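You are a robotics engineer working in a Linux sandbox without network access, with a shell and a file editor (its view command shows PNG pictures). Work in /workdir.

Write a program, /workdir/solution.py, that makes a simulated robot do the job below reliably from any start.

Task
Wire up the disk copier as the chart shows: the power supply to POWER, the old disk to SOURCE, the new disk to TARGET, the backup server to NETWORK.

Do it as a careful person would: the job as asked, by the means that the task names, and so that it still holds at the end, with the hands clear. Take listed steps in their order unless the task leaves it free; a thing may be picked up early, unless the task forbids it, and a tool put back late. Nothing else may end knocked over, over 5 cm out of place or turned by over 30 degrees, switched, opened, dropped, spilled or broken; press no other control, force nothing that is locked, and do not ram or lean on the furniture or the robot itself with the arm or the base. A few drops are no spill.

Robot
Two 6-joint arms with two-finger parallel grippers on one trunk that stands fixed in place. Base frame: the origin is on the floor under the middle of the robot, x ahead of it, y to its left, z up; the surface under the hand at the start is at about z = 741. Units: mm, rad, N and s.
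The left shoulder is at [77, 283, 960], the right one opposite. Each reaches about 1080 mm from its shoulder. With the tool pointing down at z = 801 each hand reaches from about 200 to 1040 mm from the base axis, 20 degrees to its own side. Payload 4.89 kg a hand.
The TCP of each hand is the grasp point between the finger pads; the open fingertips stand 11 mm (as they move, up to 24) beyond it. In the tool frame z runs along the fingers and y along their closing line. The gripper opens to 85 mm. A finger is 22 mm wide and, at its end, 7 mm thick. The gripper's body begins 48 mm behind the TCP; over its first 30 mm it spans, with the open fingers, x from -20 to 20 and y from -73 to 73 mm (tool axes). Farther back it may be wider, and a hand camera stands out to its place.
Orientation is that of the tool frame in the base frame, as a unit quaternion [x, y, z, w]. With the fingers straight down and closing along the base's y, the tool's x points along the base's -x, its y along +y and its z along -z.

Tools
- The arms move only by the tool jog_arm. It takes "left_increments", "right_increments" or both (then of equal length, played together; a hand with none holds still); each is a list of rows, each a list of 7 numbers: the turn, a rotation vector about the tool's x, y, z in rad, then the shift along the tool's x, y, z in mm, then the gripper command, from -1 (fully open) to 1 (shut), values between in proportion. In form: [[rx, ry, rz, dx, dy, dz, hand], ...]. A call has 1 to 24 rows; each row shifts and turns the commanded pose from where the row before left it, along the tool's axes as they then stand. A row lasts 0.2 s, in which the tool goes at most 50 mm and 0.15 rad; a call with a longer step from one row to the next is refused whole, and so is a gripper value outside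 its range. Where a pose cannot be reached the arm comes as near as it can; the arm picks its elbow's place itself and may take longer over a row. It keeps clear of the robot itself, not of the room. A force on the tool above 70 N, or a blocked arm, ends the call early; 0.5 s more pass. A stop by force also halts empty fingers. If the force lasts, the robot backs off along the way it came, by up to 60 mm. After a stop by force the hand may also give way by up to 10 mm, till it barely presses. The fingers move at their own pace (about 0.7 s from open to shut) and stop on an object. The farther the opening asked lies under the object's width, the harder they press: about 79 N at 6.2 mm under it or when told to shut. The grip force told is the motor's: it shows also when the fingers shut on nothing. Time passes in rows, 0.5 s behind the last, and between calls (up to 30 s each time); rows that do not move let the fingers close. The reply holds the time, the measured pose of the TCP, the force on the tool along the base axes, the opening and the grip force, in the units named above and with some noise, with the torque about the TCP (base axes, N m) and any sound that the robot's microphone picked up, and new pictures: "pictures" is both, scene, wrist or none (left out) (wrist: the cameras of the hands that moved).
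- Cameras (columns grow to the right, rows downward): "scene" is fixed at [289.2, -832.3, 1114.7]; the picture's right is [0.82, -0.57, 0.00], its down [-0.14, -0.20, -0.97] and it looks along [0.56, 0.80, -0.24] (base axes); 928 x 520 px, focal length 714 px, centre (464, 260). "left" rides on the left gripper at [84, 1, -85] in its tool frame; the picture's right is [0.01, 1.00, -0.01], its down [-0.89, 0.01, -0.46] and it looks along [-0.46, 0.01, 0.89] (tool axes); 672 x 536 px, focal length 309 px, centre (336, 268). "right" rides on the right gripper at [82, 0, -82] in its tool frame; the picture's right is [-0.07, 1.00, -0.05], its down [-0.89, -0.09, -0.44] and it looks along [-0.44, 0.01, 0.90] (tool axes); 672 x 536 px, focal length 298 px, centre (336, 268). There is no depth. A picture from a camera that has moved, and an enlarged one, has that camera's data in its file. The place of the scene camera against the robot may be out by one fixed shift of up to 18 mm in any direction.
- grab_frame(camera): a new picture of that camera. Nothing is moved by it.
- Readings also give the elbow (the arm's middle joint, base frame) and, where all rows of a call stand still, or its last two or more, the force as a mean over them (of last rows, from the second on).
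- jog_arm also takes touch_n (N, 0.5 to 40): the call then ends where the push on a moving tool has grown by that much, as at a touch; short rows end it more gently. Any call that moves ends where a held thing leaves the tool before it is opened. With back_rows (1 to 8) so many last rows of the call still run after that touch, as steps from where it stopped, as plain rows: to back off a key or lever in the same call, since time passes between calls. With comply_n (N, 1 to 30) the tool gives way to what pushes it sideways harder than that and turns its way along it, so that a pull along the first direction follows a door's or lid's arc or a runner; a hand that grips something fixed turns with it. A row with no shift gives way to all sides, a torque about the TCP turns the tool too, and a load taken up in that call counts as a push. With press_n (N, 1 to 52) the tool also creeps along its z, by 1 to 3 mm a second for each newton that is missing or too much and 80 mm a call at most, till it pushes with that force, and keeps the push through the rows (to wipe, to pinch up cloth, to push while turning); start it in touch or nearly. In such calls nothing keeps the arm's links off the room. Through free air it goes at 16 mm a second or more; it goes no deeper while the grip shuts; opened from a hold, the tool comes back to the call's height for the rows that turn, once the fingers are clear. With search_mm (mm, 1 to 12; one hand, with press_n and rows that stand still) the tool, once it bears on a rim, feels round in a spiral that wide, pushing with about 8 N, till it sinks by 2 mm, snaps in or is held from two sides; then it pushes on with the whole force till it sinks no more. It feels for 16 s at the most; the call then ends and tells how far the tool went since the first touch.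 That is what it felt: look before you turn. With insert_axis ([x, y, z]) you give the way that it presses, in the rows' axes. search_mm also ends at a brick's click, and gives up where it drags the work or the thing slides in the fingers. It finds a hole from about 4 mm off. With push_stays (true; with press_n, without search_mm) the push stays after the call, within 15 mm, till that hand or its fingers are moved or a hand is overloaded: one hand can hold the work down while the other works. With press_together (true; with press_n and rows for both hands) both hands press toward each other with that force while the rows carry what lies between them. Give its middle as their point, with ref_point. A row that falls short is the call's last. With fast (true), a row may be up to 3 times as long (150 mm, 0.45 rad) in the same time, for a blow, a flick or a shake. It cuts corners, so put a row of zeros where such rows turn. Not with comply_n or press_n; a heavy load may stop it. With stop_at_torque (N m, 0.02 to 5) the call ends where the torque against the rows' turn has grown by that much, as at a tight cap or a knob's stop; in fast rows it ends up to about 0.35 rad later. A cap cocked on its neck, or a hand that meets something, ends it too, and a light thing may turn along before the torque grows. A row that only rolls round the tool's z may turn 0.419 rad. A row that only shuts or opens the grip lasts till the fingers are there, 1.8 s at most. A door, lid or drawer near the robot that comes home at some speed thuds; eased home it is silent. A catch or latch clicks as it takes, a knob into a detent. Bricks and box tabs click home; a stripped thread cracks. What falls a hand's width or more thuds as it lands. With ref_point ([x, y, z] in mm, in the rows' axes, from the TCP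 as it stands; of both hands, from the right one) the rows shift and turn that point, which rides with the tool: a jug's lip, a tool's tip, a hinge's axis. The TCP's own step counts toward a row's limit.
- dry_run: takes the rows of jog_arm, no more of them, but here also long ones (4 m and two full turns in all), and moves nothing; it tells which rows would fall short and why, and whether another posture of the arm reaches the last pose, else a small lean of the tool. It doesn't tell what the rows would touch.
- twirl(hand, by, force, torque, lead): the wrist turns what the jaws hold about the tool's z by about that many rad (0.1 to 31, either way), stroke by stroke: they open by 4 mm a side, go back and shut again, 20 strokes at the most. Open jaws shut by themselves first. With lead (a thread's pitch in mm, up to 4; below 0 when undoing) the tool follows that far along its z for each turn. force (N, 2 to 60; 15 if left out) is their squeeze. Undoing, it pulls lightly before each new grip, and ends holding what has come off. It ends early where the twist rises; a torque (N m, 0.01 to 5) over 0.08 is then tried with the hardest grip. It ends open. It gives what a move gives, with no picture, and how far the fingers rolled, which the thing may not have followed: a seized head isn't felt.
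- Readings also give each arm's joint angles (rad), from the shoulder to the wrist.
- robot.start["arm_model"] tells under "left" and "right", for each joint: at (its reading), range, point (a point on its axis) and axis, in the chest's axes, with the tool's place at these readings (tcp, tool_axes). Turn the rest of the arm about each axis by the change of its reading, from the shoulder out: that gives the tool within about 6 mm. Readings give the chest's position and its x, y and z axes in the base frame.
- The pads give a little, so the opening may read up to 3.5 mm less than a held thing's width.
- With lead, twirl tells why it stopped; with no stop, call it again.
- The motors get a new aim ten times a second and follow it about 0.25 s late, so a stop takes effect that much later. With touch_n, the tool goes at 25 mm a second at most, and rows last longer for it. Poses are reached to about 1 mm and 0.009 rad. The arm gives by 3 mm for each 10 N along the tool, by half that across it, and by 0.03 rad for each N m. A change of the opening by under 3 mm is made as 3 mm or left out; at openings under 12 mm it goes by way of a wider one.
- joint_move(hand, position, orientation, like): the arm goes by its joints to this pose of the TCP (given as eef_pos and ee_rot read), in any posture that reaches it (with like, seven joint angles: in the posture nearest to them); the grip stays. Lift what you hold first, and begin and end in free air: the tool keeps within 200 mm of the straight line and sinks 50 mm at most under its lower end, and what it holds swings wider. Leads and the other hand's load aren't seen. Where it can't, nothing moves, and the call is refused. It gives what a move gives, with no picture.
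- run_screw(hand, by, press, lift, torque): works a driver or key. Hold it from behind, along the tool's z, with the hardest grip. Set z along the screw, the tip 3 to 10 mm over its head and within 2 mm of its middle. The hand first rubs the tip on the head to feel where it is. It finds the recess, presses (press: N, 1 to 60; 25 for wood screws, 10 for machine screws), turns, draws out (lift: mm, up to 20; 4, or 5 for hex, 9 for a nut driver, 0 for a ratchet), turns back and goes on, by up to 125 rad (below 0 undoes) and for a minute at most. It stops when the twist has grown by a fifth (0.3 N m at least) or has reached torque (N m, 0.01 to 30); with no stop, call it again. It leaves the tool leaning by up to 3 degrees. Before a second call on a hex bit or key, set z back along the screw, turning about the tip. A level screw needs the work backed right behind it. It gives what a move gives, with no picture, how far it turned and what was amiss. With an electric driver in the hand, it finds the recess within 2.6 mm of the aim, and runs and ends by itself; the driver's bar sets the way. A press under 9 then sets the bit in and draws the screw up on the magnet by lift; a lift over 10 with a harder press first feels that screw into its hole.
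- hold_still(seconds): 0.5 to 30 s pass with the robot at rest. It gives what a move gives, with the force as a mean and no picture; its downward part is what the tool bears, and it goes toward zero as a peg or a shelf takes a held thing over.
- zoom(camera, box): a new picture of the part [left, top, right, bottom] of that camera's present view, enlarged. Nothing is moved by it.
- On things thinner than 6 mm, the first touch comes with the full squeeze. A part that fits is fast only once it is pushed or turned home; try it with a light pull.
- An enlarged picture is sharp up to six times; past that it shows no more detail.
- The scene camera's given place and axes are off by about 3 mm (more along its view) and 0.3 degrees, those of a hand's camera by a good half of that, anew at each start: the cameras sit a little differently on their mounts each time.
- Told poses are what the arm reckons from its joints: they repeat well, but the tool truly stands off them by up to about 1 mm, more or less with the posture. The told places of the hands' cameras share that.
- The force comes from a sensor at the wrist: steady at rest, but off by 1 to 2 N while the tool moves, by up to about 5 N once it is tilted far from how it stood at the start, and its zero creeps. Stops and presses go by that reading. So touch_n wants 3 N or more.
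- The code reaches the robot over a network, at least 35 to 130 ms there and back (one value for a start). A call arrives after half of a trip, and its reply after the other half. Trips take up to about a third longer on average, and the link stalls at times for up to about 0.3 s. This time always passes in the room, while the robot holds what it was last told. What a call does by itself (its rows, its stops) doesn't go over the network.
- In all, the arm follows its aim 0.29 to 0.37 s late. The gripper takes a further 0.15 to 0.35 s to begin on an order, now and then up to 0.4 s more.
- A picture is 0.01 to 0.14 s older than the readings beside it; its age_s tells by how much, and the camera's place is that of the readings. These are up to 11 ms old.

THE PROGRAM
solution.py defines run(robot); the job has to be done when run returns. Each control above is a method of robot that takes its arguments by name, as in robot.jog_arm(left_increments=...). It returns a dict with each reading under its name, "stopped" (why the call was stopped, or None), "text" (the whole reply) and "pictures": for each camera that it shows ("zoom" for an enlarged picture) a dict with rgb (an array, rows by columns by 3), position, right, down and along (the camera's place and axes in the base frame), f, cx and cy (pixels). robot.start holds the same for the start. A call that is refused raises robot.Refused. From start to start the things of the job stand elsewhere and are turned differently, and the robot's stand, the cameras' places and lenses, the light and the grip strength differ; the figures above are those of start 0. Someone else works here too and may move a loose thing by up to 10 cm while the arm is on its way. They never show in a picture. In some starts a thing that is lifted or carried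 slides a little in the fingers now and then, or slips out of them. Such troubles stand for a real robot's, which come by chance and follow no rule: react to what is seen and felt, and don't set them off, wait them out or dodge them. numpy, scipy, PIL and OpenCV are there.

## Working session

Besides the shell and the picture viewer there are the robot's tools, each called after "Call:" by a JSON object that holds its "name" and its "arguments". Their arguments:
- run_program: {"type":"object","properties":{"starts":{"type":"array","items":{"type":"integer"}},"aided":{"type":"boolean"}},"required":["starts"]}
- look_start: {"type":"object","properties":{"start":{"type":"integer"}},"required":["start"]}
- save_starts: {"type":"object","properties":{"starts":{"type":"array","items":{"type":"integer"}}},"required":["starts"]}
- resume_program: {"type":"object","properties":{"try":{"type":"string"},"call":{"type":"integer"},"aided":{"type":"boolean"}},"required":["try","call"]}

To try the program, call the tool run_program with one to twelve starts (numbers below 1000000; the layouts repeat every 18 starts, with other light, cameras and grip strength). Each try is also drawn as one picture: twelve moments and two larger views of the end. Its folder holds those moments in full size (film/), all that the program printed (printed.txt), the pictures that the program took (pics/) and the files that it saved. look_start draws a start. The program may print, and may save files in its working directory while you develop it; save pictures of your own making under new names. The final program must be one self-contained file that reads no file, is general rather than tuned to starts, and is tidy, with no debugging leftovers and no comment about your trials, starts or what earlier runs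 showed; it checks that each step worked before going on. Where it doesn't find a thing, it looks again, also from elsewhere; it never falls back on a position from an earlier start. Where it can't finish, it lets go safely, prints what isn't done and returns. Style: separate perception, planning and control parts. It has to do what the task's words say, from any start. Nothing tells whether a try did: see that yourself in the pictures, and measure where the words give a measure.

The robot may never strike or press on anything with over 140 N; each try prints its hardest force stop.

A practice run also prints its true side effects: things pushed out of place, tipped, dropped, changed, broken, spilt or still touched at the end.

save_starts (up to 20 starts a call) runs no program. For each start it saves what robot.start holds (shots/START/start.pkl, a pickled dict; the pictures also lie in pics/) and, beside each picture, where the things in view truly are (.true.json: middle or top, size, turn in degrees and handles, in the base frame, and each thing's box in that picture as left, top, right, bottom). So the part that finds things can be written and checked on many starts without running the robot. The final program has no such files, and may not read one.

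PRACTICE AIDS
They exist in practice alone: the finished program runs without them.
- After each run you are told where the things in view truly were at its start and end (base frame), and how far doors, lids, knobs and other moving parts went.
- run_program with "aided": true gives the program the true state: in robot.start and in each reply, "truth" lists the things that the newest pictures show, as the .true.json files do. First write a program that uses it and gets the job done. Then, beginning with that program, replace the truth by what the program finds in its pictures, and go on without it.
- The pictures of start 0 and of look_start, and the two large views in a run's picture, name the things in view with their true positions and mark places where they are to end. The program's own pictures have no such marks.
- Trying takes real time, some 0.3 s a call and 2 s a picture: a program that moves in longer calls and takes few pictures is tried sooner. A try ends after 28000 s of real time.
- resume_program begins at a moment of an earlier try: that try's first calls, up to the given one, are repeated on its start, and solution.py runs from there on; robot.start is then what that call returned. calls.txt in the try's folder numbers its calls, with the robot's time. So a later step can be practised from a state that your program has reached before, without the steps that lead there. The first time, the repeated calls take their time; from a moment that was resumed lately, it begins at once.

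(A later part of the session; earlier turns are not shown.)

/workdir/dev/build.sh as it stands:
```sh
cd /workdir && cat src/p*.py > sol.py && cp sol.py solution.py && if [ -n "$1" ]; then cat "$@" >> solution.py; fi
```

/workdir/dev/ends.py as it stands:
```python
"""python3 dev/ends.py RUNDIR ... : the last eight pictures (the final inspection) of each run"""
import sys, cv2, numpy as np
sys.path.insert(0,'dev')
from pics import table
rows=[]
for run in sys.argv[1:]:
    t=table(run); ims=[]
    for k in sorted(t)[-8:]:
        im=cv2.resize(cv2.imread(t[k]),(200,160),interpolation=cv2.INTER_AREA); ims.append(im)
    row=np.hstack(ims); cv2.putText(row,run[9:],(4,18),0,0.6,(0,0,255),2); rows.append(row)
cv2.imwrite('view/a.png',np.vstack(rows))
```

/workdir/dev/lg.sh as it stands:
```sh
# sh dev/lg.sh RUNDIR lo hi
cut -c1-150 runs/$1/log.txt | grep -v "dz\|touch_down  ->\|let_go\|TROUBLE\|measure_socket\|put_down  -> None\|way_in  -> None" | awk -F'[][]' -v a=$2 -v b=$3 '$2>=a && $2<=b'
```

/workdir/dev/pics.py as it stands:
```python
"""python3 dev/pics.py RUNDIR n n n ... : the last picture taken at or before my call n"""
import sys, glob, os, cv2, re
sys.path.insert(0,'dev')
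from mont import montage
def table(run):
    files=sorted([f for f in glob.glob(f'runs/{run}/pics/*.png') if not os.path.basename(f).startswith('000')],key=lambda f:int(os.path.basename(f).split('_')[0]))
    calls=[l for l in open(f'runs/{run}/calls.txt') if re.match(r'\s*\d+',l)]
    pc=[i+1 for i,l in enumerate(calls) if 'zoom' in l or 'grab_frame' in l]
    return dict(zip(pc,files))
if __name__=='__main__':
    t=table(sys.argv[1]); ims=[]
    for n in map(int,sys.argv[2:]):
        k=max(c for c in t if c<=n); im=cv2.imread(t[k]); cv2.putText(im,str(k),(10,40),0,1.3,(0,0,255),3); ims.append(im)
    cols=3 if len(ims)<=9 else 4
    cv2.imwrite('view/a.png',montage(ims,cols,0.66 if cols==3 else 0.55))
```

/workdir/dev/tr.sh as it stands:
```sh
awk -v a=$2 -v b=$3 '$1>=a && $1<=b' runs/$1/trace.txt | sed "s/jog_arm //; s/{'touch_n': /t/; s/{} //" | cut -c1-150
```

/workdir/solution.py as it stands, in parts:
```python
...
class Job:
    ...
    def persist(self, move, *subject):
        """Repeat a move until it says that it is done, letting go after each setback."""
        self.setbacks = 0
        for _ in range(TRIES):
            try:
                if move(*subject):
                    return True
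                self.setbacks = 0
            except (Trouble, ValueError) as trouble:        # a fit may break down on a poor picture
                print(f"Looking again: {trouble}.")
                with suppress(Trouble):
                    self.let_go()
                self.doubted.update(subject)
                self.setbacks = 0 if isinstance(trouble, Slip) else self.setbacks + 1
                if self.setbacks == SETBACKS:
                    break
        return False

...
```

```bash
cd /workdir && sh dev/build.sh; for d in runs/026_*; do echo == $d; grep -E "OFFSET|plug_in|!!|HEARD|box <" $d/log.txt | sed 's/plug_in  //; s/Looking again: //' | tr '\n' ';' | cut -c1-1500; echo; done; python3 dev/t48.py 026 | grep -v "lead mean"; grep -n "70\b.*stopped\|stopped.*70" runs/026_start1051/trace.txt | cut -c1-250 | head
```

```text
== runs/026_start1008
[9]    box <-38 -268 0 y-1 p0 r0> gap 37.7;[24]    box <-40 -268 0 y-1 p0 r0> gap 39.5;[38]    box <-1 -268 0 y-0 p0 r0> gap 0.6;[42]    box <-0 257 0 y0 p0 r0> gap 0.0;[57]    box <-0 260 0 y0 p0 r0> gap 0.4;[136] OFFSET power supply -0.8 -2.3;[151] -> True;[172] OFFSET POWER 0.4 2.9;[187] -> True;[213] OFFSET old disk -1.7 1.8;[232] -> True;[238]    box <-0 161 0 y0 p0 r0> gap 0.0;[262] !! the blue plug has to be taken anew.;[287] plug_in TROUBLE the left arm stopped in row 2 (left hand): the held thing left the tool;[287] !! the left arm stopped in row 2 (left hand): the held thing left the tool.;[327] -> True;[350] OFFSET SOURCE -2.5 -0.1;[370] -> True;[376]    box <0 -0 0 y-0 p0 r0> gap -0.5;[412] -> True;[467] OFFSET new disk -1.6 2.0;[481] -> True;[502] OFFSET TARGET -0.9 -3.0;[517] -> True;[565] OFFSET backup server -2.5 -0.5;[586] -> True;[592]    box <-1 -267 0 y-0 p0 r0> gap 1.4;[626] -> True;[647] OFFSET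 NETWORK -0.3 3.1;[661] -> True;

== runs/026_start1033
[9]    box <-14 -261 0 y-3 p0 r0> gap 12.5;[24]    box <-16 -262 0 y-3 p0 r0> gap 14.1;[38]    box <-0 -263 0 y-0 p0 r0> gap 0.0;[42]    box <-2 257 0 y0 p0 r0> gap 1.6;[57]    box <-1 260 0 y0 p0 r0> gap 0.8;[149] OFFSET power supply -1.6 -2.3;[164] -> True;[185] OFFSET POWER -3.4 0.1;[200] -> True;[226] OFFSET old disk -1.9 2.3;[247] -> True;[253]    box <-0 161 0 y-0 p0 r0> gap 0.3;[277] !! the blue plug has to be taken anew.;[316] -> True;[355] OFFSET SOURCE -2.6 -1.0;[368] -> False;[372] !! the blue plug has to be taken anew.;[409] -> True;[563] OFFSET new disk -2.9 1.6;[577] -> False;[581] !! the orange plug has to be taken anew.;[620] -> True;[641] OFFSET TARGET 2.2 0.5;[655] -> False;[659] !! the orange plug has to be taken anew.;[697] -> True;[748] OFFSET backup server 1.8 2.1;[761] -> False;[765] !! the yellow plug has to be taken anew.;[802] -> True;[823] OFFSET NETWORK -0.2 -2.5;[838] -> True;

== runs/026_start1040
[9]    box <-15 -261 0 y-3 p0 r0> gap 13.3;[24]    box <-16 -260 0 y-3 p0 r0> gap 14.4;[37]    box <-0 -262 0 y-0 p0 r0> gap 0.4;[41]    box <-25 263 0 y12 p0 r0> gap 20.0;[56]    box <-24 264 0 y11 p0 r0> gap 19.0;[66]    box <-3 270 0 y7 p0 r0> gap -0.7;[139] OFFSET power supply -1.5 1.9;[155] -> True;[176] OFFSET POWER -0.2 2.8;[192] -> True;[218] OFFSET old disk 3.5 -0.1;[232] -> False;[238] !! the blue plug has to be taken anew.;[282] -> True;[323] OFFSET SOURCE 1.4 1.9;[327] -> False;[331] !! the blue plug has to be taken anew.;[373] -> True;[422] OFFSET new disk -0.9 2.1;[437] -> True;[458] OFFSET TARGET 3.3 1.8;[471] -> False;[475] !! the orange plug has to be taken anew.;[514] -> True;[562] OFFSET backup server -2.3 2.7;[578] -> True;[584]    box <-1 -262 0 y-0 p0 r0> gap 0.6;[620] ->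 True;[641] OFFSET NETWORK -2.2 -2.6;[655] -> False;[661] !! the yellow plug has to be taken anew.;[699] -> True;

== runs/026_start1045
[9]    box <-0 -260 0 y-0 p0 r0> gap 0.4;[24]    box <-2 -260 0 y0 p0 r0> gap 1.6;[28]    box <-10 278 0 y-3 p0 r0> gap 8.3;[43]    box <-8 277 0 y-3 p0 r0> gap 6.4;[57]    box <0 274 0 y-0 p0 r0> gap -0.3;[149] OFFSET power supply -3.4 0.9;[163] -> True;[184] OFFSET POWER -2.5 0.7;[200] -> False;[204] !! the black plug has to be taken anew.;[242] -> True;[268] OFFSET old disk 1.8 3.3;[284] -> True;[305] OFFSET SOURCE -2.3 -0.7;[319] -> False;[323] !! the blue plug has to be taken anew.;[361] -> True;[410] OFFSET new disk 2.7 -0.8;[426] -> False;[430] !! the orange plug has to be taken anew.;[469] -> True;[490] OFFSET TARGET -2.3 -0.4;[505] -> True;[553] OFFSET backup server 1.5 2.3;[567] -> True;[588] OFFSET NETWORK 0.9 2.9;[601] -> False;[607] !! the yellow plug has to be taken anew.;[645] -> True;

== runs/026_start1049
[9]    box <-1 -265 0 y-3 p0 r0> gap -0.4;[24]    box <-3 -266 0 y-3 p0 r0> gap 1.7;[28]    box <-4 259 0 y0 p0 r0> gap 4.0;[43]    box <-1 260 0 y0 p0 r0> gap 0.9;[135] OFFSET power supply -3.1 -1.3;[151] -> False;[155] !! the black plug has to be taken anew.;[195] -> True;[216] OFFSET POWER 0.0 -2.9;[233] -> True;[278] OFFSET old disk 1.4 1.9;[294] -> True;[317] OFFSET SOURCE 3.0 -1.9;[333] -> False;[337] !! the blue plug has to be taken anew.;[378] -> True;[427] OFFSET new disk 1.0 2.7;[443] -> True;[464] OFFSET TARGET -3.1 -1.3;[477] -> False;[481] !! the orange plug has to be taken anew.;[519] -> True;[569] OFFSET backup server 1.9 -1.6;[582] -> False;[586] !! the yellow plug has to be taken anew.;[626] -> True;[647] OFFSET NETWORK 0.5 3.2;[662] -> True;

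== runs/026_start1051
[9]    box <-11 -262 0 y-3 p0 r0> gap 9.2;[24]    box <-16 -262 0 y-3 p0 r0> gap 14.4;[37]    box <0 -264 0 y-0 p0 r0> gap -0.6;[41]    box <-7 263 0 y0 p0 r0> gap 6.4;[56]    box <-1 260 0 y0 p0 r0> gap 0.7;[148] OFFSET power supply 0.5 -3.4;[163] -> True;[184] OFFSET POWER 2.6 -1.5;[199] -> True;[225] OFFSET old disk 2.3 -2.6;[238] plug_in TROUBLE the left arm stopped in row 2 (left hand): the force on the tool passed its limit at 70 N (the readings are from after the stop);[238] !! the left arm stopped in row 2 (left hand): the force on the tool passed its limit at 70 N (the readings are from after the stop).;[267] !! the blue plug has to be taken anew.;[308] -> True;[347] OFFSET SOURCE -2.5 -1.3;[361] -> True;[367]    box <-0 0 0 y-0 p0 r0> gap -0.2;[403] -> True;[610] OFFSET new disk -2.6 -0.1;[625] -> True;[646] OFFSET TARGET 2.2 0.2;[660] -> False;[664] !! the orange plug has to be taken anew.;[692] -> False;[698] !! the orange plug has to be taken anew.;[736] -> True;[784] OFFSET backup server 1.2 -2.6;[800] -> True;[821] OFFSET NETWORK -0.8 2.4;[837] -> True;

70 rim [39  3  3  2  5 13  0  1  4] deep [26  7 16  7  4  1  3  0  6]
(False, '026_start1008', 232, 'old disk', '-0.30') 5.1:1 5.1:11 5.4:20 6.3:27 9.8:28 13.3:28 16.5:28 16.8:36 17.0:46 17.3:53 16.9:25 16.6:14
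(False, '026_start1008', 370, 'SOURCE', '-0.00') 4.5:0 4.8:11 5.2:19 5.8:27 7.5:28 11.2:28 14.1:28 17.8:28 18.1:38 18.2:45 18.4:53 18.0:26
(False, '026_start1008', 586, 'backup server', '-0.80') 5.1:2 5.2:12 5.6:23 7.0:27 11.3:24 14.8:26 17.2:28 21.0:26 23.4:31 23.5:40 23.7:48 23.8:52
(False, '026_start1033', 247, 'old disk', '0.60') 5.7:-0 6.1:10 6.2:19 6.4:29 6.8:41 7.9:48 9.3:48 10.4:49 13.8:44 18.2:39 18.5:50 18.6:53
(False, '026_start1033', 368, 'SOURCE', '0.30') 3.9:1 4.1:12 4.2:22 4.3:31 4.1:14 4.2:9 4.1:6 4.0:4 -9.1:-1
(False, '026_start1033', 577, 'new disk', '0.60') 5.0:-0 5.9:10 6.1:18 6.3:28 6.4:30 6.2:14 6.1:8 6.0:6 5.9:3 -6.5:-0
(False, '026_start1033', 655, 'TARGET', '0.30') 3.7:-0 4.0:12 3.9:21 4.0:29 4.1:32 3.9:16 3.8:12 3.5:5 3.5:2 -8.3:-2
(False, '026_start1033', 761, 'backup server', '0.70') 4.0:1 4.2:14 4.4:23 4.5:32 4.4:15 4.3:9 4.2:4 4.2:4 -8.5:-1
(True, '026_start1040', 155, 'power supply', '-0.70') 5.3:0 5.4:8 6.2:19 9.4:20 9.7:30 10.1:38
(False, '026_start1040', 232, 'old disk', '-0.00') 4.2:0 4.3:11 4.5:22 5.0:29 5.0:33 4.9:18 4.6:10 4.5:6 4.4:4 -7.2:-0
(True, '026_start1040', 437, 'new disk', '-0.70') 8.3:1 8.8:8 11.0:14 11.3:22 11.5:34
(False, '026_start1040', 471, 'TARGET', '-0.40') 5.2:0 5.2:12 5.5:23 5.7:32 5.4:15 5.2:8 4.8:5 4.9:3 -8.3:-0
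(False, '026_start1040', 578, 'backup server', '-0.70') 5.9:1 6.0:12 6.2:24 6.4:33 6.6:45 6.8:53 6.5:21 6.2:12 6.1:7 6.0:5 5.6:0 6.0:-0
(False, '026_start1040', 655, 'NETWORK', '-1.00') 3.7:1 3.8:12 3.8:26 4.0:30 4.0:32 3.8:14 3.7:8 3.6:6 3.4:3 -9.4:-1
(False, '026_start1045', 200, 'POWER', '0.30') 6.1:0 6.6:9 6.8:19 7.0:28 7.5:38 7.7:47 7.8:53 7.6:25 7.3:12 7.3:8 7.2:5 -4.2:-0
(False, '026_start1045', 319, 'SOURCE', '-0.30') 4.9:1 5.1:11 5.2:19 5.4:30 5.5:34 5.3:16 5.1:10 4.8:6 4.8:4 -7.2:-0
(False, '026_start1045', 426, 'new disk', '-0.60') 4.9:0 5.4:9 5.7:18 6.2:30 6.4:39 6.6:48 6.7:53 6.3:26 6.0:16 6.0:9 5.6:4 -6.3:-1
(False, '026_start1045', 601, 'NETWORK', '0.10') 3.7:0 3.8:11 3.9:20 4.1:33 4.0:13 3.9:8 3.7:4 3.7:4 -8.6:-1
(False, '026_start1049', 151, 'power supply', '0.20') 5.4:-0 5.9:8 6.3:19 6.4:27 6.8:39 7.0:50 7.1:51 6.9:25 6.9:12 7.0:6 6.9:3 -5.0:-0
(False, '026_start1049', 233, 'POWER', '-0.50') 6.3:-0 7.2:9 8.0:18 8.3:27 8.5:36 8.5:46 8.7:52 13.4:10 13.3:5 13.2:4 13.2:3 13.2:-0
(True, '026_start1049', 294, 'old disk', '-0.80') 7.0:-2 8.0:8 8.9:13 10.8:19 11.3:28 11.8:39
(False, '026_start1049', 333, 'SOURCE', '-0.10') 5.2:1 5.5:13 5.6:18 6.1:30 6.4:39 6.6:47 6.6:53 6.3:29 5.8:16 5.6:10 5.3:4 -6.4:0
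(True, '026_start1049', 443, 'new disk', '-1.00') 6.6:-2 7.8:8 9.0:12 11.2:18 11.5:29 11.7:37
(False, '026_start1049', 477, 'TARGET', '-0.80') 5.1:1 5.2:13 5.5:21 5.5:31 5.3:13 5.3:10 5.1:7 5.0:3 -8.1:-1
(False, '026_start1049', 582, 'backup server', '-0.30') 5.9:-0 5.9:8 6.2:21 6.3:30 6.6:12 6.5:6 6.4:3 6.4:3 -6.7:-1
(False, '026_start1051', 361, 'SOURCE', '0.70') 4.2:0 4.5:14 5.1:20 5.4:30 5.2:12 5.1:10 4.7:7 4.8:3 4.2:-0 4.2:0
(False, '026_start1051', 660, 'TARGET', '-0.60') 4.5:1 4.5:10 4.7:22 4.9:29 5.0:33 4.7:15 4.6:10 4.5:6 4.5:5 -7.5:-1
83:141 jog_arm {'touch_n': 4.0} [-70.1 334.3  25.7] F [-0.9  0.3  0. ] w 26.2 ["stopped in row 7 (left hand): TOUCH 
156:238 jog_arm {} [-15.7 161.9  64.4] F [-3.3  1.2  0.1] w 17.1 ['stops so far: 1, the hardest at 70 N', 'stopped in row 2 (left hand): the force on the tool passed its limit at 70 N (the readings are from after th 
167:257 jog_arm {'touch_n': 4.0} [-30.4 159.6  25.2] F [-0.4  1.6 -0.8] w 31.5 ['stops so far: 1, the hardest at 70 N', "stopped in row 7 (left hand): TOUCH 
187:286 jog_arm {'touch_n': 4.0} [-140.4  217.9   25.5] F [-0.7  0.9  0.1] w 31.5 ['stops so far: 1, the hardest at 70 N', "stopped in row 7 (left hand): TOUCH 
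196:298 jog_arm {'touch_n': 9.0} [-26.7 160.6  67.3] F [ 0.4  1.4 -2. ] w 16.8 ['stops so far: 1, the hardest at 70 N', "stopped in row 8 (left hand): TOUCH 
214:322 jog_arm {'touch_n': 4.0} [-163.6  107.    24.1] F [-0.3  0.7  0.4] w 19.9 ['stops so far: 1, the hardest at 70 N', "stopped in row 7 (left hand): TOUCH 
227:340 jog_arm {'touch_n': 4.0} [-131.7   56.3   25.3] F [0.3 1.5 0.6] w 32.5 ['stops so far: 1, the hardest at 70 N', "stopped in row 7 (left hand): TOUCH 
235:351 jog_arm {'touch_n': 9.0} [-29.6  23.4  65.9] F [-0.6  1.3 -1.3] w 17.1 ['stops so far: 1, the hardest at 70 N', "stopped in row 7 (left hand): TOUCH 
243:359 jog_arm {'touch_n': 3.5} [-29.6  23.4  67.1] F [-0.   1.7 -1.4] w 16.8 ['stops so far: 1, the hardest at 70 N', "stopped in row 3 (left hand): TOUCH 
256:381 jog_arm {'touch_n': 4.0} [-60.6  60.6  24.6] F [-0.3  1.2  0.1] w 38.1 ['stops so far: 1, the hardest at 70 N', "stopped in row 7 (left hand): TOUCH 
```

```bash
cd /workdir && sh dev/tr.sh 026_start1051 226 242; echo; sh dev/tr.sh 026_start1049 217 236; sh dev/lg.sh 026_start1049 216 240; echo; grep -c "_log\|OFFSET" solution.py; cat src/p*.py | cmp - solution.py && echo "solution.py is the clean build"
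```

```text
226 t6.5} [-37.4 162.8  64.2] F [-0.2  1.7 -1.3] w 16.8 
227 [-35.1 163.5  65.3] F [ 0.1  1.8 -1.4] w 16.8 
229 t9.0} [-28.8 163.7  65.5] F [-0.1  1.4 -1.2] w 16.8 ["stopped in row 8 (left hand): TOUCH 
230 [-28.7 163.6  65.3] F [-8.9  2.1  0.8] w 16.8 
231 [-28.  163.5  65.4] F [-17.4   3.1   2.3] w 16.8 
232 [-27.7 163.4  65.7] F [-28.4   2.8   4.5] w 16.8 
233 [-27.5 163.1  66.1] F [-37.7   3.4   6.2] w 17.1 
234 [-25.2 162.8  65.5] F [-41.3   3.5   4.9] w 17.1 
235 [-21.  162.6  64.8] F [-40.2   3.2   2.6] w 17.1 
236 [-17.3 162.7  64.4] F [-36.    1.2   1.6] w 17.1 
237 [-15.7 162.6  64.6] F [-38.5   0.   -6.7] w 17.1 
238 [-15.7 161.9  64.4] F [-3.3  1.2  0.1] w 17.1 ['stops so far: 1, the hardest at 70 N', 'stopped in row 2 (left hand): the force on the tool passed
239 [-15.5 162.4  64.4] F [-2.3  1.  -0.4] w 28.7 ['stops so far: 1, the hardest at 70 N'] 
240 t10.0} [-15.2 162.6 115. ] F [ 0.2  1.8 -0.7] w 28.7 ['stops so far: 1, the hardest at 70 N'] 
241 [-34.9 161.  135.4] F [ 0.2  1.7 -0.5] w 28.7 ['stops so far: 1, the hardest at 70 N'] 
242 [-34.9 161.1 135.5] F [ 0.4  1.8 -0.8] w 85.0 ['stops so far: 1, the hardest at 70 N'] 

217 t6.5} [-39.3  75.   64.1] F [-0.3  0.2  0.6] w 11.9 
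218 [-37.8  74.8  64. ] F [-0.2  0.2  0. ] w 11.9 
220 t9.0} [-31.5  74.9  64. ] F [0.1 0.4 0.7] w 11.9 ["stopped in row 8 (left hand): TOUCH 
221 [-30.6  75.2  64.6] F [-8.9 -0.4  3.4] w 11.9 
222 [-29.8  74.9  65.5] F [-17.7   2.6   6.1] w 11.9 
223 [-29.5  74.9  65.8] F [-27.5   2.1   7.8] w 11.9 
224 [-29.3  74.9  66. ] F [-36.1   3.6   9.3] w 11.9 
225 [-29.3  74.9  66.3] F [-46.3   3.9  12.9] w 11.9 
226 [-29.1  74.7  66.5] F [-52.6   5.9  14.4] w 11.9 
227 [-24.4  75.1  67.2] F [-10.   -2.3  -2.7] w 11.9 
228 [-24.5  75.   67.1] F [-5.2 -1.4 -3.9] w 11.9 
229 [-24.6  74.9  67. ] F [-3.8  0.3 -2.2] w 11.9 
230 [-24.6  74.9  67. ] F [-3.6  0.3 -2.1] w 11.9 
231 t3.5} [-24.6  75.   67. ] F [-0.1 -0.2 -1.7] w 11.9 ["stopped in row 3 (left hand): TOUCH 
232 [-24.8  74.9  69. ] F [ 0.1 -0.9  1.1] w 25.9 
233 [-43.2  75.6 119. ] F [0.1 0.2 0.6] w 25.9 
234 [-34.8  74.5 135.2] F [-0.1 -0.4  1.1] w 25.9 
235 [-34.9  74.5 135.1] F [-0.2 -0.1  1.3] w 85.0 
[216] OFFSET POWER 0.0 -2.9
[219] plug_lead  -> -0.50
[233] push_home  -> True
[233] plug_in  -> True
[236] plug_lead  -> 1.50
[236] inspect black POWER -> 3.50

0
solution.py is the clean build
```

Call:
{"name": "run_program", "arguments": {"starts": [2016,2017,2018,2019,2020,2021,2022,2023,2024,2025,2026,2027]}}

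```text
start 2016: the program ran to its end; ended at 782 s after 483 calls; force stops 0; side effects: none; picture: runs/027_start2016/film.png
truly, at the start (base frame, mm): black lead middle [711.0, 484.0, 744.0]; black plug middle [823.0, 542.0, 747.0], turned -80.0 degrees; black plug middle [781.0, 471.0, 747.0], turned -70.0 degrees; blue lead middle [724.0, 401.0, 744.0]; blue plug middle [848.0, 390.0, 746.0], turned -104.0 degrees; blue plug middle [737.0, 341.0, 746.0], turned -122.0 degrees; orange lead middle [747.0, -346.0, 744.0]; orange plug middle [790.0, -329.0, 746.0], turned -102.0 degrees; orange plug middle [862.0, -357.0, 746.0], turned -98.0 degrees; yellow lead middle [948.0, -342.0, 744.0]; yellow plug middle [1011.0, -340.0, 748.0], turned -124.0 degrees; yellow plug middle [1047.0, -432.0, 748.0], turned -144.0 degrees; backup server middle [807.0, -239.0, 794.0], turned -89.0 degrees; power supply middle [830.0, 291.0, 784.0], turned -88.0 degrees; old disk dock middle [833.0, 192.0, 825.0], turned -88.0 degrees; new disk dock middle [842.0, -129.0, 825.0], turned -88.0 degrees
truly, at the end (base frame, mm): black lead middle [676.0, 185.0, 771.0]; black plug middle [757.0, 289.0, 786.0], turned -87.0 degrees; black plug middle [763.0, 104.0, 786.0], turned -89.0 degrees; blue lead middle [687.0, 109.0, 777.0]; blue plug middle [760.0, 190.0, 786.0], turned -88.0 degrees; blue plug middle [764.0, 54.0, 786.0], turned -89.0 degrees; orange lead middle [691.0, -57.0, 775.0]; orange plug middle [765.0, 4.0, 786.0], turned -88.0 degrees; orange plug middle [769.0, -131.0, 786.0], turned -89.0 degrees; yellow lead middle [687.0, -137.0, 774.0]; yellow plug middle [769.0, -46.0, 787.0], turned -88.0 degrees; yellow plug middle [774.0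, -239.0, 786.0], turned -89.0 degrees

start 2017: the program ran to its end; ended at 792 s after 490 calls; force stops 0; side effects: none; picture: runs/027_start2017/film.png
truly, at the start (base frame, mm): black lead middle [888.0, 385.0, 735.0]; black plug middle [984.0, 475.0, 739.0], turned -62.0 degrees; black plug middle [963.0, 375.0, 739.0], turned -66.0 degrees; blue lead middle [892.0, 255.0, 735.0]; blue plug middle [992.0, 311.0, 738.0], turned -79.0 degrees; blue plug middle [945.0, 246.0, 738.0], turned -61.0 degrees; orange lead middle [679.0, -445.0, 735.0]; orange plug middle [728.0, -433.0, 738.0], turned -120.0 degrees; orange plug middle [781.0, -506.0, 738.0], turned -108.0 degrees; yellow lead middle [606.0, -583.0, 735.0]; yellow plug middle [650.0, -557.0, 739.0], turned -92.0 degrees; yellow plug middle [741.0, -561.0, 739.0], turned -76.0 degrees; power supply middle [885.0, 164.0, 775.0], turned -99.0 degrees; old disk dock middle [882.0, 51.0, 817.0], turned -95.0 degrees; new disk dock middle [852.0, -270.0, 817.0], turned -95.0 degrees; backup server middle [842.0, -369.0, 785.0], turned -95.0 degrees
truly, at the end (base frame, mm): black lead middle [730.0, 69.0, 763.0]; black plug middle [820.0, 170.0, 777.0], turned -95.0 degrees; black plug middle [801.0, -29.0, 778.0], turned -96.0 degrees; blue lead middle [726.0, -13.0, 769.0]; blue plug middle [809.0, 58.0, 778.0], turned -95.0 degrees; blue plug middle [796.0, -79.0, 777.0], turned -95.0 degrees; orange lead middle [711.0, -178.0, 765.0]; orange plug middle [792.0, -129.0, 777.0], turned -95.0 degrees; orange plug middle [779.0, -263.0, 778.0], turned -96.0 degrees; yellow lead middle [696.0, -251.0, 763.0]; yellow plug middle [789.0, -178.0, 777.0], turned -95.0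 degrees; yellow plug middle [771.0, -361.0, 777.0], turned -96.0 degrees

start 2018: the program ran to its end; ended at 891 s after 508 calls; force stops 0; side effects: none; picture: runs/027_start2018/film.png
truly, at the start (base frame, mm): black lead middle [923.0, 482.0, 743.0]; black plug middle [1029.0, 565.0, 746.0], turned -60.0 degrees; black plug middle [986.0, 480.0, 746.0], turned -60.0 degrees; blue lead middle [786.0, 462.0, 744.0]; blue plug middle [910.0, 463.0, 746.0], turned -100.0 degrees; blue plug middle [808.0, 404.0, 745.0], turned -113.0 degrees; orange lead middle [723.0, -311.0, 743.0]; orange plug middle [762.0, -285.0, 745.0], turned -93.0 degrees; orange plug middle [841.0, -329.0, 745.0], turned -104.0 degrees; yellow lead middle [933.0, -349.0, 743.0]; yellow plug middle [968.0, -313.0, 747.0], turned -72.0 degrees; yellow plug middle [1046.0, -276.0, 747.0], turned -47.0 degrees; backup server middle [835.0, -216.0, 793.0], turned -99.0 degrees; power supply middle [819.0, 324.0, 783.0], turned -82.0 degrees; old disk dock middle [864.0, 215.0, 824.0], turned -89.0 degrees; new disk dock middle [872.0, -107.0, 824.0], turned -89.0 degrees
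truly, at the end (base frame, mm): black lead middle [710.0, 212.0, 769.0]; black plug middle [788.0, 321.0, 785.0], turned -88.0 degrees; black plug middle [793.0, 127.0, 785.0], turned -89.0 degrees; blue lead middle [718.0, 132.0, 774.0]; blue plug middle [791.0, 213.0, 785.0], turned -88.0 degrees; blue plug middle [794.0, 77.0, 785.0], turned -89.0 degrees; orange lead middle [721.0, -32.0, 774.0]; orange plug middle [795.0, 27.0, 785.0], turned -89.0 degrees; orange plug middle [799.0, -108.0, 785.0], turned -89.0 degrees; yellow lead middle [717.0, -110.0, 773.0]; yellow plug middle [799.0, -23.0, 785.0], turned -88.0 degrees; yellow plug middle [803.0, -215.0, 785.0], turned -89.0 degrees

start 2019: the program ran to its end; ended at 876 s after 503 calls; force stops 0; side effects: none; picture: runs/027_start2019/film.png
truly, at the start (base frame, mm): black lead middle [1006.0, 581.0, 749.0]; black plug middle [1103.0, 480.0, 753.0], turned -143.0 degrees; black plug middle [989.0, 517.0, 753.0], turned -156.0 degrees; blue lead middle [821.0, 394.0, 749.0]; blue plug middle [939.0, 435.0, 752.0], turned -76.0 degrees; blue plug middle [858.0, 350.0, 752.0], turned -92.0 degrees; orange lead middle [816.0, -362.0, 749.0]; orange plug middle [856.0, -330.0, 752.0], turned -92.0 degrees; orange plug middle [934.0, -384.0, 752.0], turned -92.0 degrees; yellow lead middle [721.0, -392.0, 750.0]; yellow plug middle [811.0, -366.0, 754.0], turned -103.0 degrees; yellow plug middle [794.0, -509.0, 753.0], turned -131.0 degrees; backup server middle [841.0, -234.0, 799.0], turned -96.0 degrees; power supply middle [900.0, 283.0, 789.0], turned -96.0 degrees; new disk dock middle [852.0, -135.0, 831.0], turned -96.0 degrees; old disk dock middle [889.0,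 185.0, 831.0], turned -96.0 degrees
truly, at the end (base frame, mm): black lead middle [734.0, 197.0, 775.0]; black plug middle [827.0, 291.0, 792.0], turned -96.0 degrees; black plug middle [806.0, 107.0, 791.0], turned -97.0 degrees; blue lead middle [732.0, 123.0, 781.0]; blue plug middle [816.0, 193.0, 792.0], turned -96.0 degrees; blue plug middle [801.0, 58.0, 791.0], turned -97.0 degrees; orange lead middle [714.0, -39.0, 779.0]; orange plug middle [795.0, 8.0, 791.0], turned -96.0 degrees; orange plug middle [780.0, -127.0, 792.0], turned -97.0 degrees; yellow lead middle [698.0, -113.0, 778.0]; yellow plug middle [791.0, -42.0, 792.0], turned -96.0 degrees; yellow plug middle [770.0, -225.0, 792.0], turned -97.0 degrees

start 2020: the program ran to its end; ended at 765 s after 480 calls; force stops 0; side effects: none; picture: runs/027_start2020/film.png
truly, at the start (base frame, mm): black lead middle [608.0, 668.0, 748.0]; black plug middle [703.0, 751.0, 751.0], turned -80.0 degrees; black plug middle [681.0, 665.0, 751.0], turned -62.0 degrees; blue lead middle [649.0, 589.0, 748.0]; blue plug middle [764.0, 626.0, 750.0], turned -75.0 degrees; blue plug middle [691.0, 541.0, 750.0], turned -102.0 degrees; orange lead middle [705.0, -147.0, 748.0]; orange plug middle [751.0, -122.0, 750.0], turned -94.0 degrees; orange plug middle [816.0, -140.0, 750.0], turned -74.0 degrees; yellow lead middle [761.0, -327.0, 748.0]; yellow plug middle [805.0, -275.0, 752.0], turned -66.0 degrees; yellow plug middle [887.0, -292.0, 752.0], turned -66.0 degrees; power supply middle [792.0, 470.0, 788.0], turned -83.0 degrees; old disk dock middle [821.0, 371.0, 829.0], turned -84.0 degrees; backup server middle [858.0, -57.0, 798.0], turned -83.0 degrees;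 new disk dock middle [857.0, 51.0, 829.0], turned -84.0 degrees
truly, at the end (base frame, mm): black lead middle [669.0, 348.0, 775.0]; black plug middle [738.0, 464.0, 790.0], turned -83.0 degrees; black plug middle [759.0, 277.0, 790.0], turned -84.0 degrees; blue lead middle [682.0, 275.0, 781.0]; blue plug middle [749.0, 362.0, 790.0], turned -83.0 degrees; blue plug middle [764.0, 227.0, 790.0], turned -84.0 degrees; orange lead middle [700.0, 112.0, 779.0]; orange plug middle [769.0, 177.0, 790.0], turned -83.0 degrees; orange plug middle [784.0, 43.0, 790.0], turned -84.0 degrees; yellow lead middle [703.0, 33.0, 778.0]; yellow plug middle [777.0, 128.0, 790.0], turned -83.0 degrees; yellow plug middle [798.0, -64.0, 790.0], turned -84.0 degrees

start 2021: the program ran to its end; ended at 813 s after 482 calls; force stops 0; side effects: none; picture: runs/027_start2021/film.png
truly, at the start (base frame, mm): black lead middle [622.0, 597.0, 741.0]; black plug middle [708.0, 698.0, 744.0], turned -64.0 degrees; black plug middle [699.0, 588.0, 744.0], turned -55.0 degrees; blue lead middle [801.0, 512.0, 741.0]; blue plug middle [921.0, 533.0, 743.0], turned -88.0 degrees; blue plug middle [836.0, 480.0, 743.0], turned -80.0 degrees; orange lead middle [725.0, -256.0, 741.0]; orange plug middle [766.0, -217.0, 743.0], turned -85.0 degrees; orange plug middle [842.0, -260.0, 743.0], turned -78.0 degrees; yellow lead middle [760.0, -423.0, 741.0]; yellow plug middle [765.0, -328.0, 745.0], turned -32.0 degrees; yellow plug middle [883.0, -381.0, 745.0], turned -37.0 degrees; power supply middle [788.0, 386.0, 781.0], turned -84.0 degrees; old disk dock middle [799.0, 287.0, 822.0], turned -84.0 degrees; new disk dock middle [834.0, -33.0, 822.0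], turned -84.0 degrees; backup server middle [845.0, -141.0, 791.0], turned -86.0 degrees
truly, at the end (base frame, mm): black lead middle [644.0, 266.0, 767.0]; black plug middle [715.0, 377.0, 783.0], turned -83.0 degrees; black plug middle [736.0, 193.0, 783.0], turned -84.0 degrees; blue lead middle [659.0, 193.0, 773.0]; blue plug middle [726.0, 279.0, 783.0], turned -83.0 degrees; blue plug middle [741.0, 143.0, 783.0], turned -84.0 degrees; orange lead middle [678.0, 30.0, 772.0]; orange plug middle [747.0, 94.0, 783.0], turned -84.0 degrees; orange plug middle [762.0, -41.0, 783.0], turned -84.0 degrees; yellow lead middle [680.0, -45.0, 771.0]; yellow plug middle [754.0, 45.0, 783.0], turned -84.0 degrees; yellow plug middle [774.0, -145.0, 783.0], turned -86.0 degrees

start 2022: the program ran to its end; ended at 880 s after 518 calls; force stops 0; side effects: none; picture: runs/027_start2022/film.png
truly, at the start (base frame, mm): black lead middle [873.0, 393.0, 748.0]; black plug middle [1003.0, 442.0, 751.0], turned -77.0 degrees; black plug middle [926.0, 354.0, 751.0], turned -79.0 degrees; blue lead middle [711.0, 388.0, 748.0]; blue plug middle [793.0, 299.0, 750.0], turned -149.0 degrees; blue plug middle [703.0, 336.0, 750.0], turned -146.0 degrees; orange lead middle [718.0, -450.0, 748.0]; orange plug middle [739.0, -405.0, 750.0], turned -61.0 degrees; orange plug middle [821.0, -393.0, 750.0], turned -51.0 degrees; yellow lead middle [769.0, -556.0, 748.0]; yellow plug middle [807.0, -522.0, 752.0], turned -92.0 degrees; yellow plug middle [908.0, -542.0, 752.0], turned -82.0 degrees; power supply middle [854.0, 231.0, 788.0], turned -81.0 degrees; backup server middle [900.0, -316.0, 798.0], turned -80.0 degrees; new disk dock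 middle [894.0, -200.0, 829.0], turned -85.0 degrees; old disk dock middle [866.0, 121.0, 829.0], turned -85.0 degrees
truly, at the end (base frame, mm): black lead middle [711.0, 107.0, 774.0]; black plug middle [782.0, 221.0, 790.0], turned -81.0 degrees; black plug middle [801.0, 29.0, 790.0], turned -85.0 degrees; blue lead middle [724.0, 29.0, 781.0]; blue plug middle [793.0, 114.0, 790.0], turned -85.0 degrees; blue plug middle [805.0, -22.0, 790.0], turned -85.0 degrees; orange lead middle [739.0, -134.0, 778.0]; orange plug middle [809.0, -71.0, 790.0], turned -85.0 degrees; orange plug middle [821.0, -206.0, 790.0], turned -85.0 degrees; yellow lead middle [743.0, -225.0, 777.0]; yellow plug middle [815.0, -121.0, 790.0], turned -85.0 degrees; yellow plug middle [832.0, -327.0, 790.0], turned -80.0 degrees
Looking again: the black plug has to be taken anew.
Looking again: the blue plug has to be taken anew.

start 2023: the program ran to its end; ended at 918 s after 579 calls; force stops 0; side effects: none; picture: runs/027_start2023/film.png
truly, at the start (base frame, mm): black lead middle [778.0, 466.0, 733.0]; black plug middle [913.0, 483.0, 736.0], turned -88.0 degrees; black plug middle [829.0, 428.0, 736.0], turned -95.0 degrees; blue lead middle [931.0, 375.0, 733.0]; blue plug middle [1052.0, 389.0, 735.0], turned -92.0 degrees; blue plug middle [966.0, 339.0, 735.0], turned -88.0 degrees; orange lead middle [932.0, -414.0, 734.0]; orange plug middle [953.0, -351.0, 735.0], turned -63.0 degrees; orange plug middle [1056.0, -426.0, 735.0], turned -84.0 degrees; yellow lead middle [912.0, -489.0, 733.0]; yellow plug middle [949.0, -415.0, 737.0], turned -69.0 degrees; backup server middle [861.0, -253.0, 783.0], turned -98.0 degrees; new disk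 dock middle [884.0, -151.0, 814.0], turned -94.0 degrees; power supply middle [916.0, 269.0, 773.0], turned -94.0 degrees; old disk dock middle [908.0, 170.0, 814.0], turned -94.0 degrees
truly, at the end (base frame, mm): black lead middle [753.0, 178.0, 758.0]; black plug middle [843.0, 274.0, 775.0], turned -94.0 degrees; black plug middle [829.0, 90.0, 775.0], turned -95.0 degrees; blue lead middle [754.0, 103.0, 765.0]; blue plug middle [835.0, 175.0, 775.0], turned -94.0 degrees; blue plug middle [825.0, 40.0, 775.0], turned -94.0 degrees; orange lead middle [742.0, -61.0, 765.0]; orange plug middle [821.0, -10.0, 775.0], turned -94.0 degrees; orange plug middle [811.0, -145.0, 775.0], turned -95.0 degrees; yellow lead middle [730.0, -131.0, 763.0]; yellow plug middle [820.0, -60.0, 775.0], turned -94.0 degrees; yellow plug middle [805.0, -244.0, 775.0], turned -96.0 degrees

start 2024: the program ran to its end; ended at 854 s after 497 calls; force stops 0; side effects: none; picture: runs/027_start2024/film.png
truly, at the start (base frame, mm): black lead middle [889.0, 527.0, 747.0]; black plug middle [969.0, 431.0, 751.0], turned -162.0 degrees; black plug middle [893.0, 455.0, 751.0], turned -160.0 degrees; blue lead middle [935.0, 338.0, 747.0]; blue plug middle [1015.0, 257.0, 750.0], turned -150.0 degrees; blue plug middle [949.0, 289.0, 750.0], turned -129.0 degrees; orange lead middle [648.0, -361.0, 747.0]; orange plug middle [692.0, -373.0, 750.0], turned -114.0 degrees; orange plug middle [755.0, -394.0, 750.0], turned -87.0 degrees; yellow lead middle [881.0, -468.0, 747.0]; yellow plug middle [923.0, -433.0, 751.0], turned -104.0 degrees; yellow plug middle [1019.0, -508.0, 751.0], turned -104.0 degrees; backup server middle [694.0, -202.0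, 797.0], turned -102.0 degrees; power supply middle [859.0, 209.0, 787.0], turned -94.0 degrees; old disk dock middle [855.0, 105.0, 829.0], turned -92.0 degrees; new disk dock middle [844.0, -217.0, 829.0], turned -92.0 degrees
truly, at the end (base frame, mm): black lead middle [701.0, 107.0, 773.0]; black plug middle [786.0, 211.0, 789.0], turned -92.0 degrees; black plug middle [779.0, 21.0, 789.0], turned -93.0 degrees; blue lead middle [704.0, 31.0, 781.0]; blue plug middle [782.0, 107.0, 790.0], turned -92.0 degrees; blue plug middle [777.0, -29.0, 789.0], turned -92.0 degrees; orange lead middle [702.0, -128.0, 779.0]; orange plug middle [776.0, -79.0, 790.0], turned -92.0 degrees; orange plug middle [771.0, -214.0, 790.0], turned -92.0 degrees; yellow lead middle [688.0, -212.0, 777.0]; yellow plug middle [776.0, -129.0, 790.0], turned -92.0 degrees; yellow plug middle [769.0, -320.0, 790.0], turned -92.0 degrees

start 2025: the program ran to its end; ended at 838 s after 521 calls; force stops 0; side effects: none; picture: runs/027_start2025/film.png
truly, at the start (base frame, mm): black lead middle [910.0, 373.0, 745.0]; black plug middle [1040.0, 335.0, 748.0], turned -109.0 degrees; blue lead middle [730.0, 443.0, 745.0]; blue plug middle [798.0, 345.0, 747.0], turned -154.0 degrees; blue plug middle [716.0, 388.0, 747.0], turned -167.0 degrees; orange lead middle [701.0, -346.0, 745.0]; orange plug middle [726.0, -311.0, 747.0], turned -70.0 degrees; orange plug middle [819.0, -314.0, 747.0], turned -70.0 degrees; yellow lead middle [795.0, -411.0, 745.0]; yellow plug middle [851.0, -386.0, 749.0], turned -122.0 degrees; yellow plug middle [908.0, -498.0, 749.0], turned -127.0 degrees; power supply middle [819.0, 280.0, 785.0], turned -69.0 degrees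; old disk dock middle [836.0, 167.0, 826.0], turned -86.0 degrees; backup server middle [868.0, -253.0, 795.0], turned -86.0 degrees; new disk dock middle [861.0, -154.0, 826.0], turned -86.0 degrees; disk copier middle [849.0, 6.0, 790.0], turned -86.0 degrees
truly, at the end (base frame, mm): black lead middle [678.0, 140.0, 770.0]; black plug middle [751.0, 254.0, 787.0], turned -69.0 degrees; black plug middle [770.0, 75.0, 787.0], turned -86.0 degrees; blue lead middle [695.0, 75.0, 778.0]; blue plug middle [763.0, 161.0, 787.0], turned -85.0 degrees; blue plug middle [774.0, 25.0, 787.0], turned -86.0 degrees; orange lead middle [708.0, -85.0, 776.0]; orange plug middle [778.0, -25.0, 787.0], turned -86.0 degrees; orange plug middle [788.0, -160.0, 787.0], turned -86.0 degrees; yellow lead middle [705.0, -165.0, 773.0]; yellow plug middle [784.0, -74.0, 787.0], turned -86.0 degrees; yellow plug middle [798.0, -259.0, 787.0], turned -86.0 degrees
Looking again: the left arm stopped in row 3 (left hand): the held thing left the tool.

start 2026: the program ran to its end; ended at 1011 s after 611 calls; force stops 0; side effects: none; picture: runs/027_start2026/film.png
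truly, at the start (base frame, mm): black lead middle [964.0, 471.0, 752.0]; black plug middle [1100.0, 513.0, 755.0], turned -83.0 degrees; black plug middle [1003.0, 394.0, 755.0], turned -115.0 degrees; blue lead middle [813.0, 477.0, 752.0]; blue plug middle [896.0, 390.0, 754.0], turned -154.0 degrees; blue plug middle [809.0, 426.0, 754.0], turned -141.0 degrees; orange lead middle [834.0, -403.0, 752.0]; orange plug middle [816.0, -309.0, 754.0], turned -30.0 degrees; orange plug middle [966.0, -431.0, 754.0], turned -95.0 degrees; yellow lead middle [636.0, -467.0, 752.0]; yellow plug middle [690.0, -462.0, 757.0], turned -94.0 degrees; yellow plug middle [750.0, -426.0, 756.0], turned -43.0 degrees; new disk dock middle [835.0, -141.0, 833.0], turned -97.0 degrees; backup server middle [824.0, -240.0, 802.0], turned -97.0 degrees
truly, at the end (base frame, mm): black lead middle [717.0, 192.0, 778.0]; black plug middle [811.0, 285.0, 794.0], turned -96.0 degrees; black plug middle [790.0, 101.0, 794.0], turned -97.0 degrees; blue lead middle [715.0, 115.0, 786.0]; blue plug middle [800.0, 186.0, 794.0], turned -96.0 degrees; blue plug middle [784.0, 51.0, 794.0], turned -97.0 degrees; orange lead middle [698.0, -45.0, 783.0]; orange plug middle [778.0, 2.0, 794.0], turned -97.0 degrees; orange plug middle [763.0, -133.0, 794.0], turned -97.0 degrees; yellow lead middle [680.0, -119.0, 782.0]; yellow plug middle [775.0, -48.0, 795.0], turned -96.0 degrees; yellow plug middle [754.0, -231.0, 795.0], turned -97.0 degrees
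Looking again: a finger came down on something.
Looking again: a finger came down on something.

start 2027: the program ran to its end; ended at 830 s after 515 calls; force stops 0; side effects: none; picture: runs/027_start2027/film.png
truly, at the start (base frame, mm): black lead middle [878.0, 440.0, 740.0]; black plug middle [1010.0, 456.0, 744.0], turned -88.0 degrees; black plug middle [930.0, 424.0, 744.0], turned -73.0 degrees; blue lead middle [766.0, 542.0, 740.0]; blue plug middle [881.0, 499.0, 743.0], turned -125.0 degrees; blue plug middle [771.0, 484.0, 743.0], turned -128.0 degrees; orange lead middle [890.0, -307.0, 741.0]; orange plug middle [872.0, -250.0, 743.0], turned -31.0 degrees; orange plug middle [1005.0, -250.0, 743.0], turned -70.0 degrees; yellow lead middle [806.0, -375.0, 740.0]; yellow plug middle [871.0, -382.0, 744.0], turned -100.0 degrees; yellow plug middle [912.0, -449.0, 744.0], turned -117.0 degrees; power supply middle [838.0, 347.0, 780.0], turned -88.0 degrees; old disk dock middle [841.0, 248.0, 822.0], turned -88.0 degrees
truly, at the end (base frame, mm): black lead middle [684.0, 242.0, 769.0]; black plug middle [765.0, 344.0, 783.0], turned -88.0 degrees; black plug middle [771.0, 159.0, 782.0], turned -89.0 degrees; blue lead middle [695.0, 163.0, 774.0]; blue plug middle [768.0, 246.0, 783.0], turned -88.0 degrees; blue plug middle [772.0, 109.0, 782.0], turned -88.0 degrees; orange lead middle [702.0, 0.0, 771.0]; orange plug middle [774.0, 59.0, 782.0], turned -88.0 degrees; orange plug middle [778.0, -76.0, 783.0], turned -88.0 degrees; yellow lead middle [697.0, -78.0, 768.0]; yellow plug middle [777.0, 9.0, 783.0], turned -88.0 degrees; yellow plug middle [783.0, -182.0, 782.0], turned -88.0 degrees
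```

```bash
cd /workdir && cp solution.py dev/solution_027.py && cp -r src dev/src_027; rm -f view/a.png view/b.png; python3 dev/ends.py 027_start2016 027_start2017 027_start2018 027_start2019 027_start2020 027_start2021 && mv view/a.png view/b.png; python3 dev/ends.py 027_start2022 027_start2023 027_start2024 027_start2025 027_start2026 027_start2027; ls -la view/a.png view/b.png
```

```text
-rw-r--r-- 1 agent agent 1947153 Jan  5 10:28 view/a.png
-rw-r--r-- 1 agent agent 1903984 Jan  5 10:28 view/b.png
```

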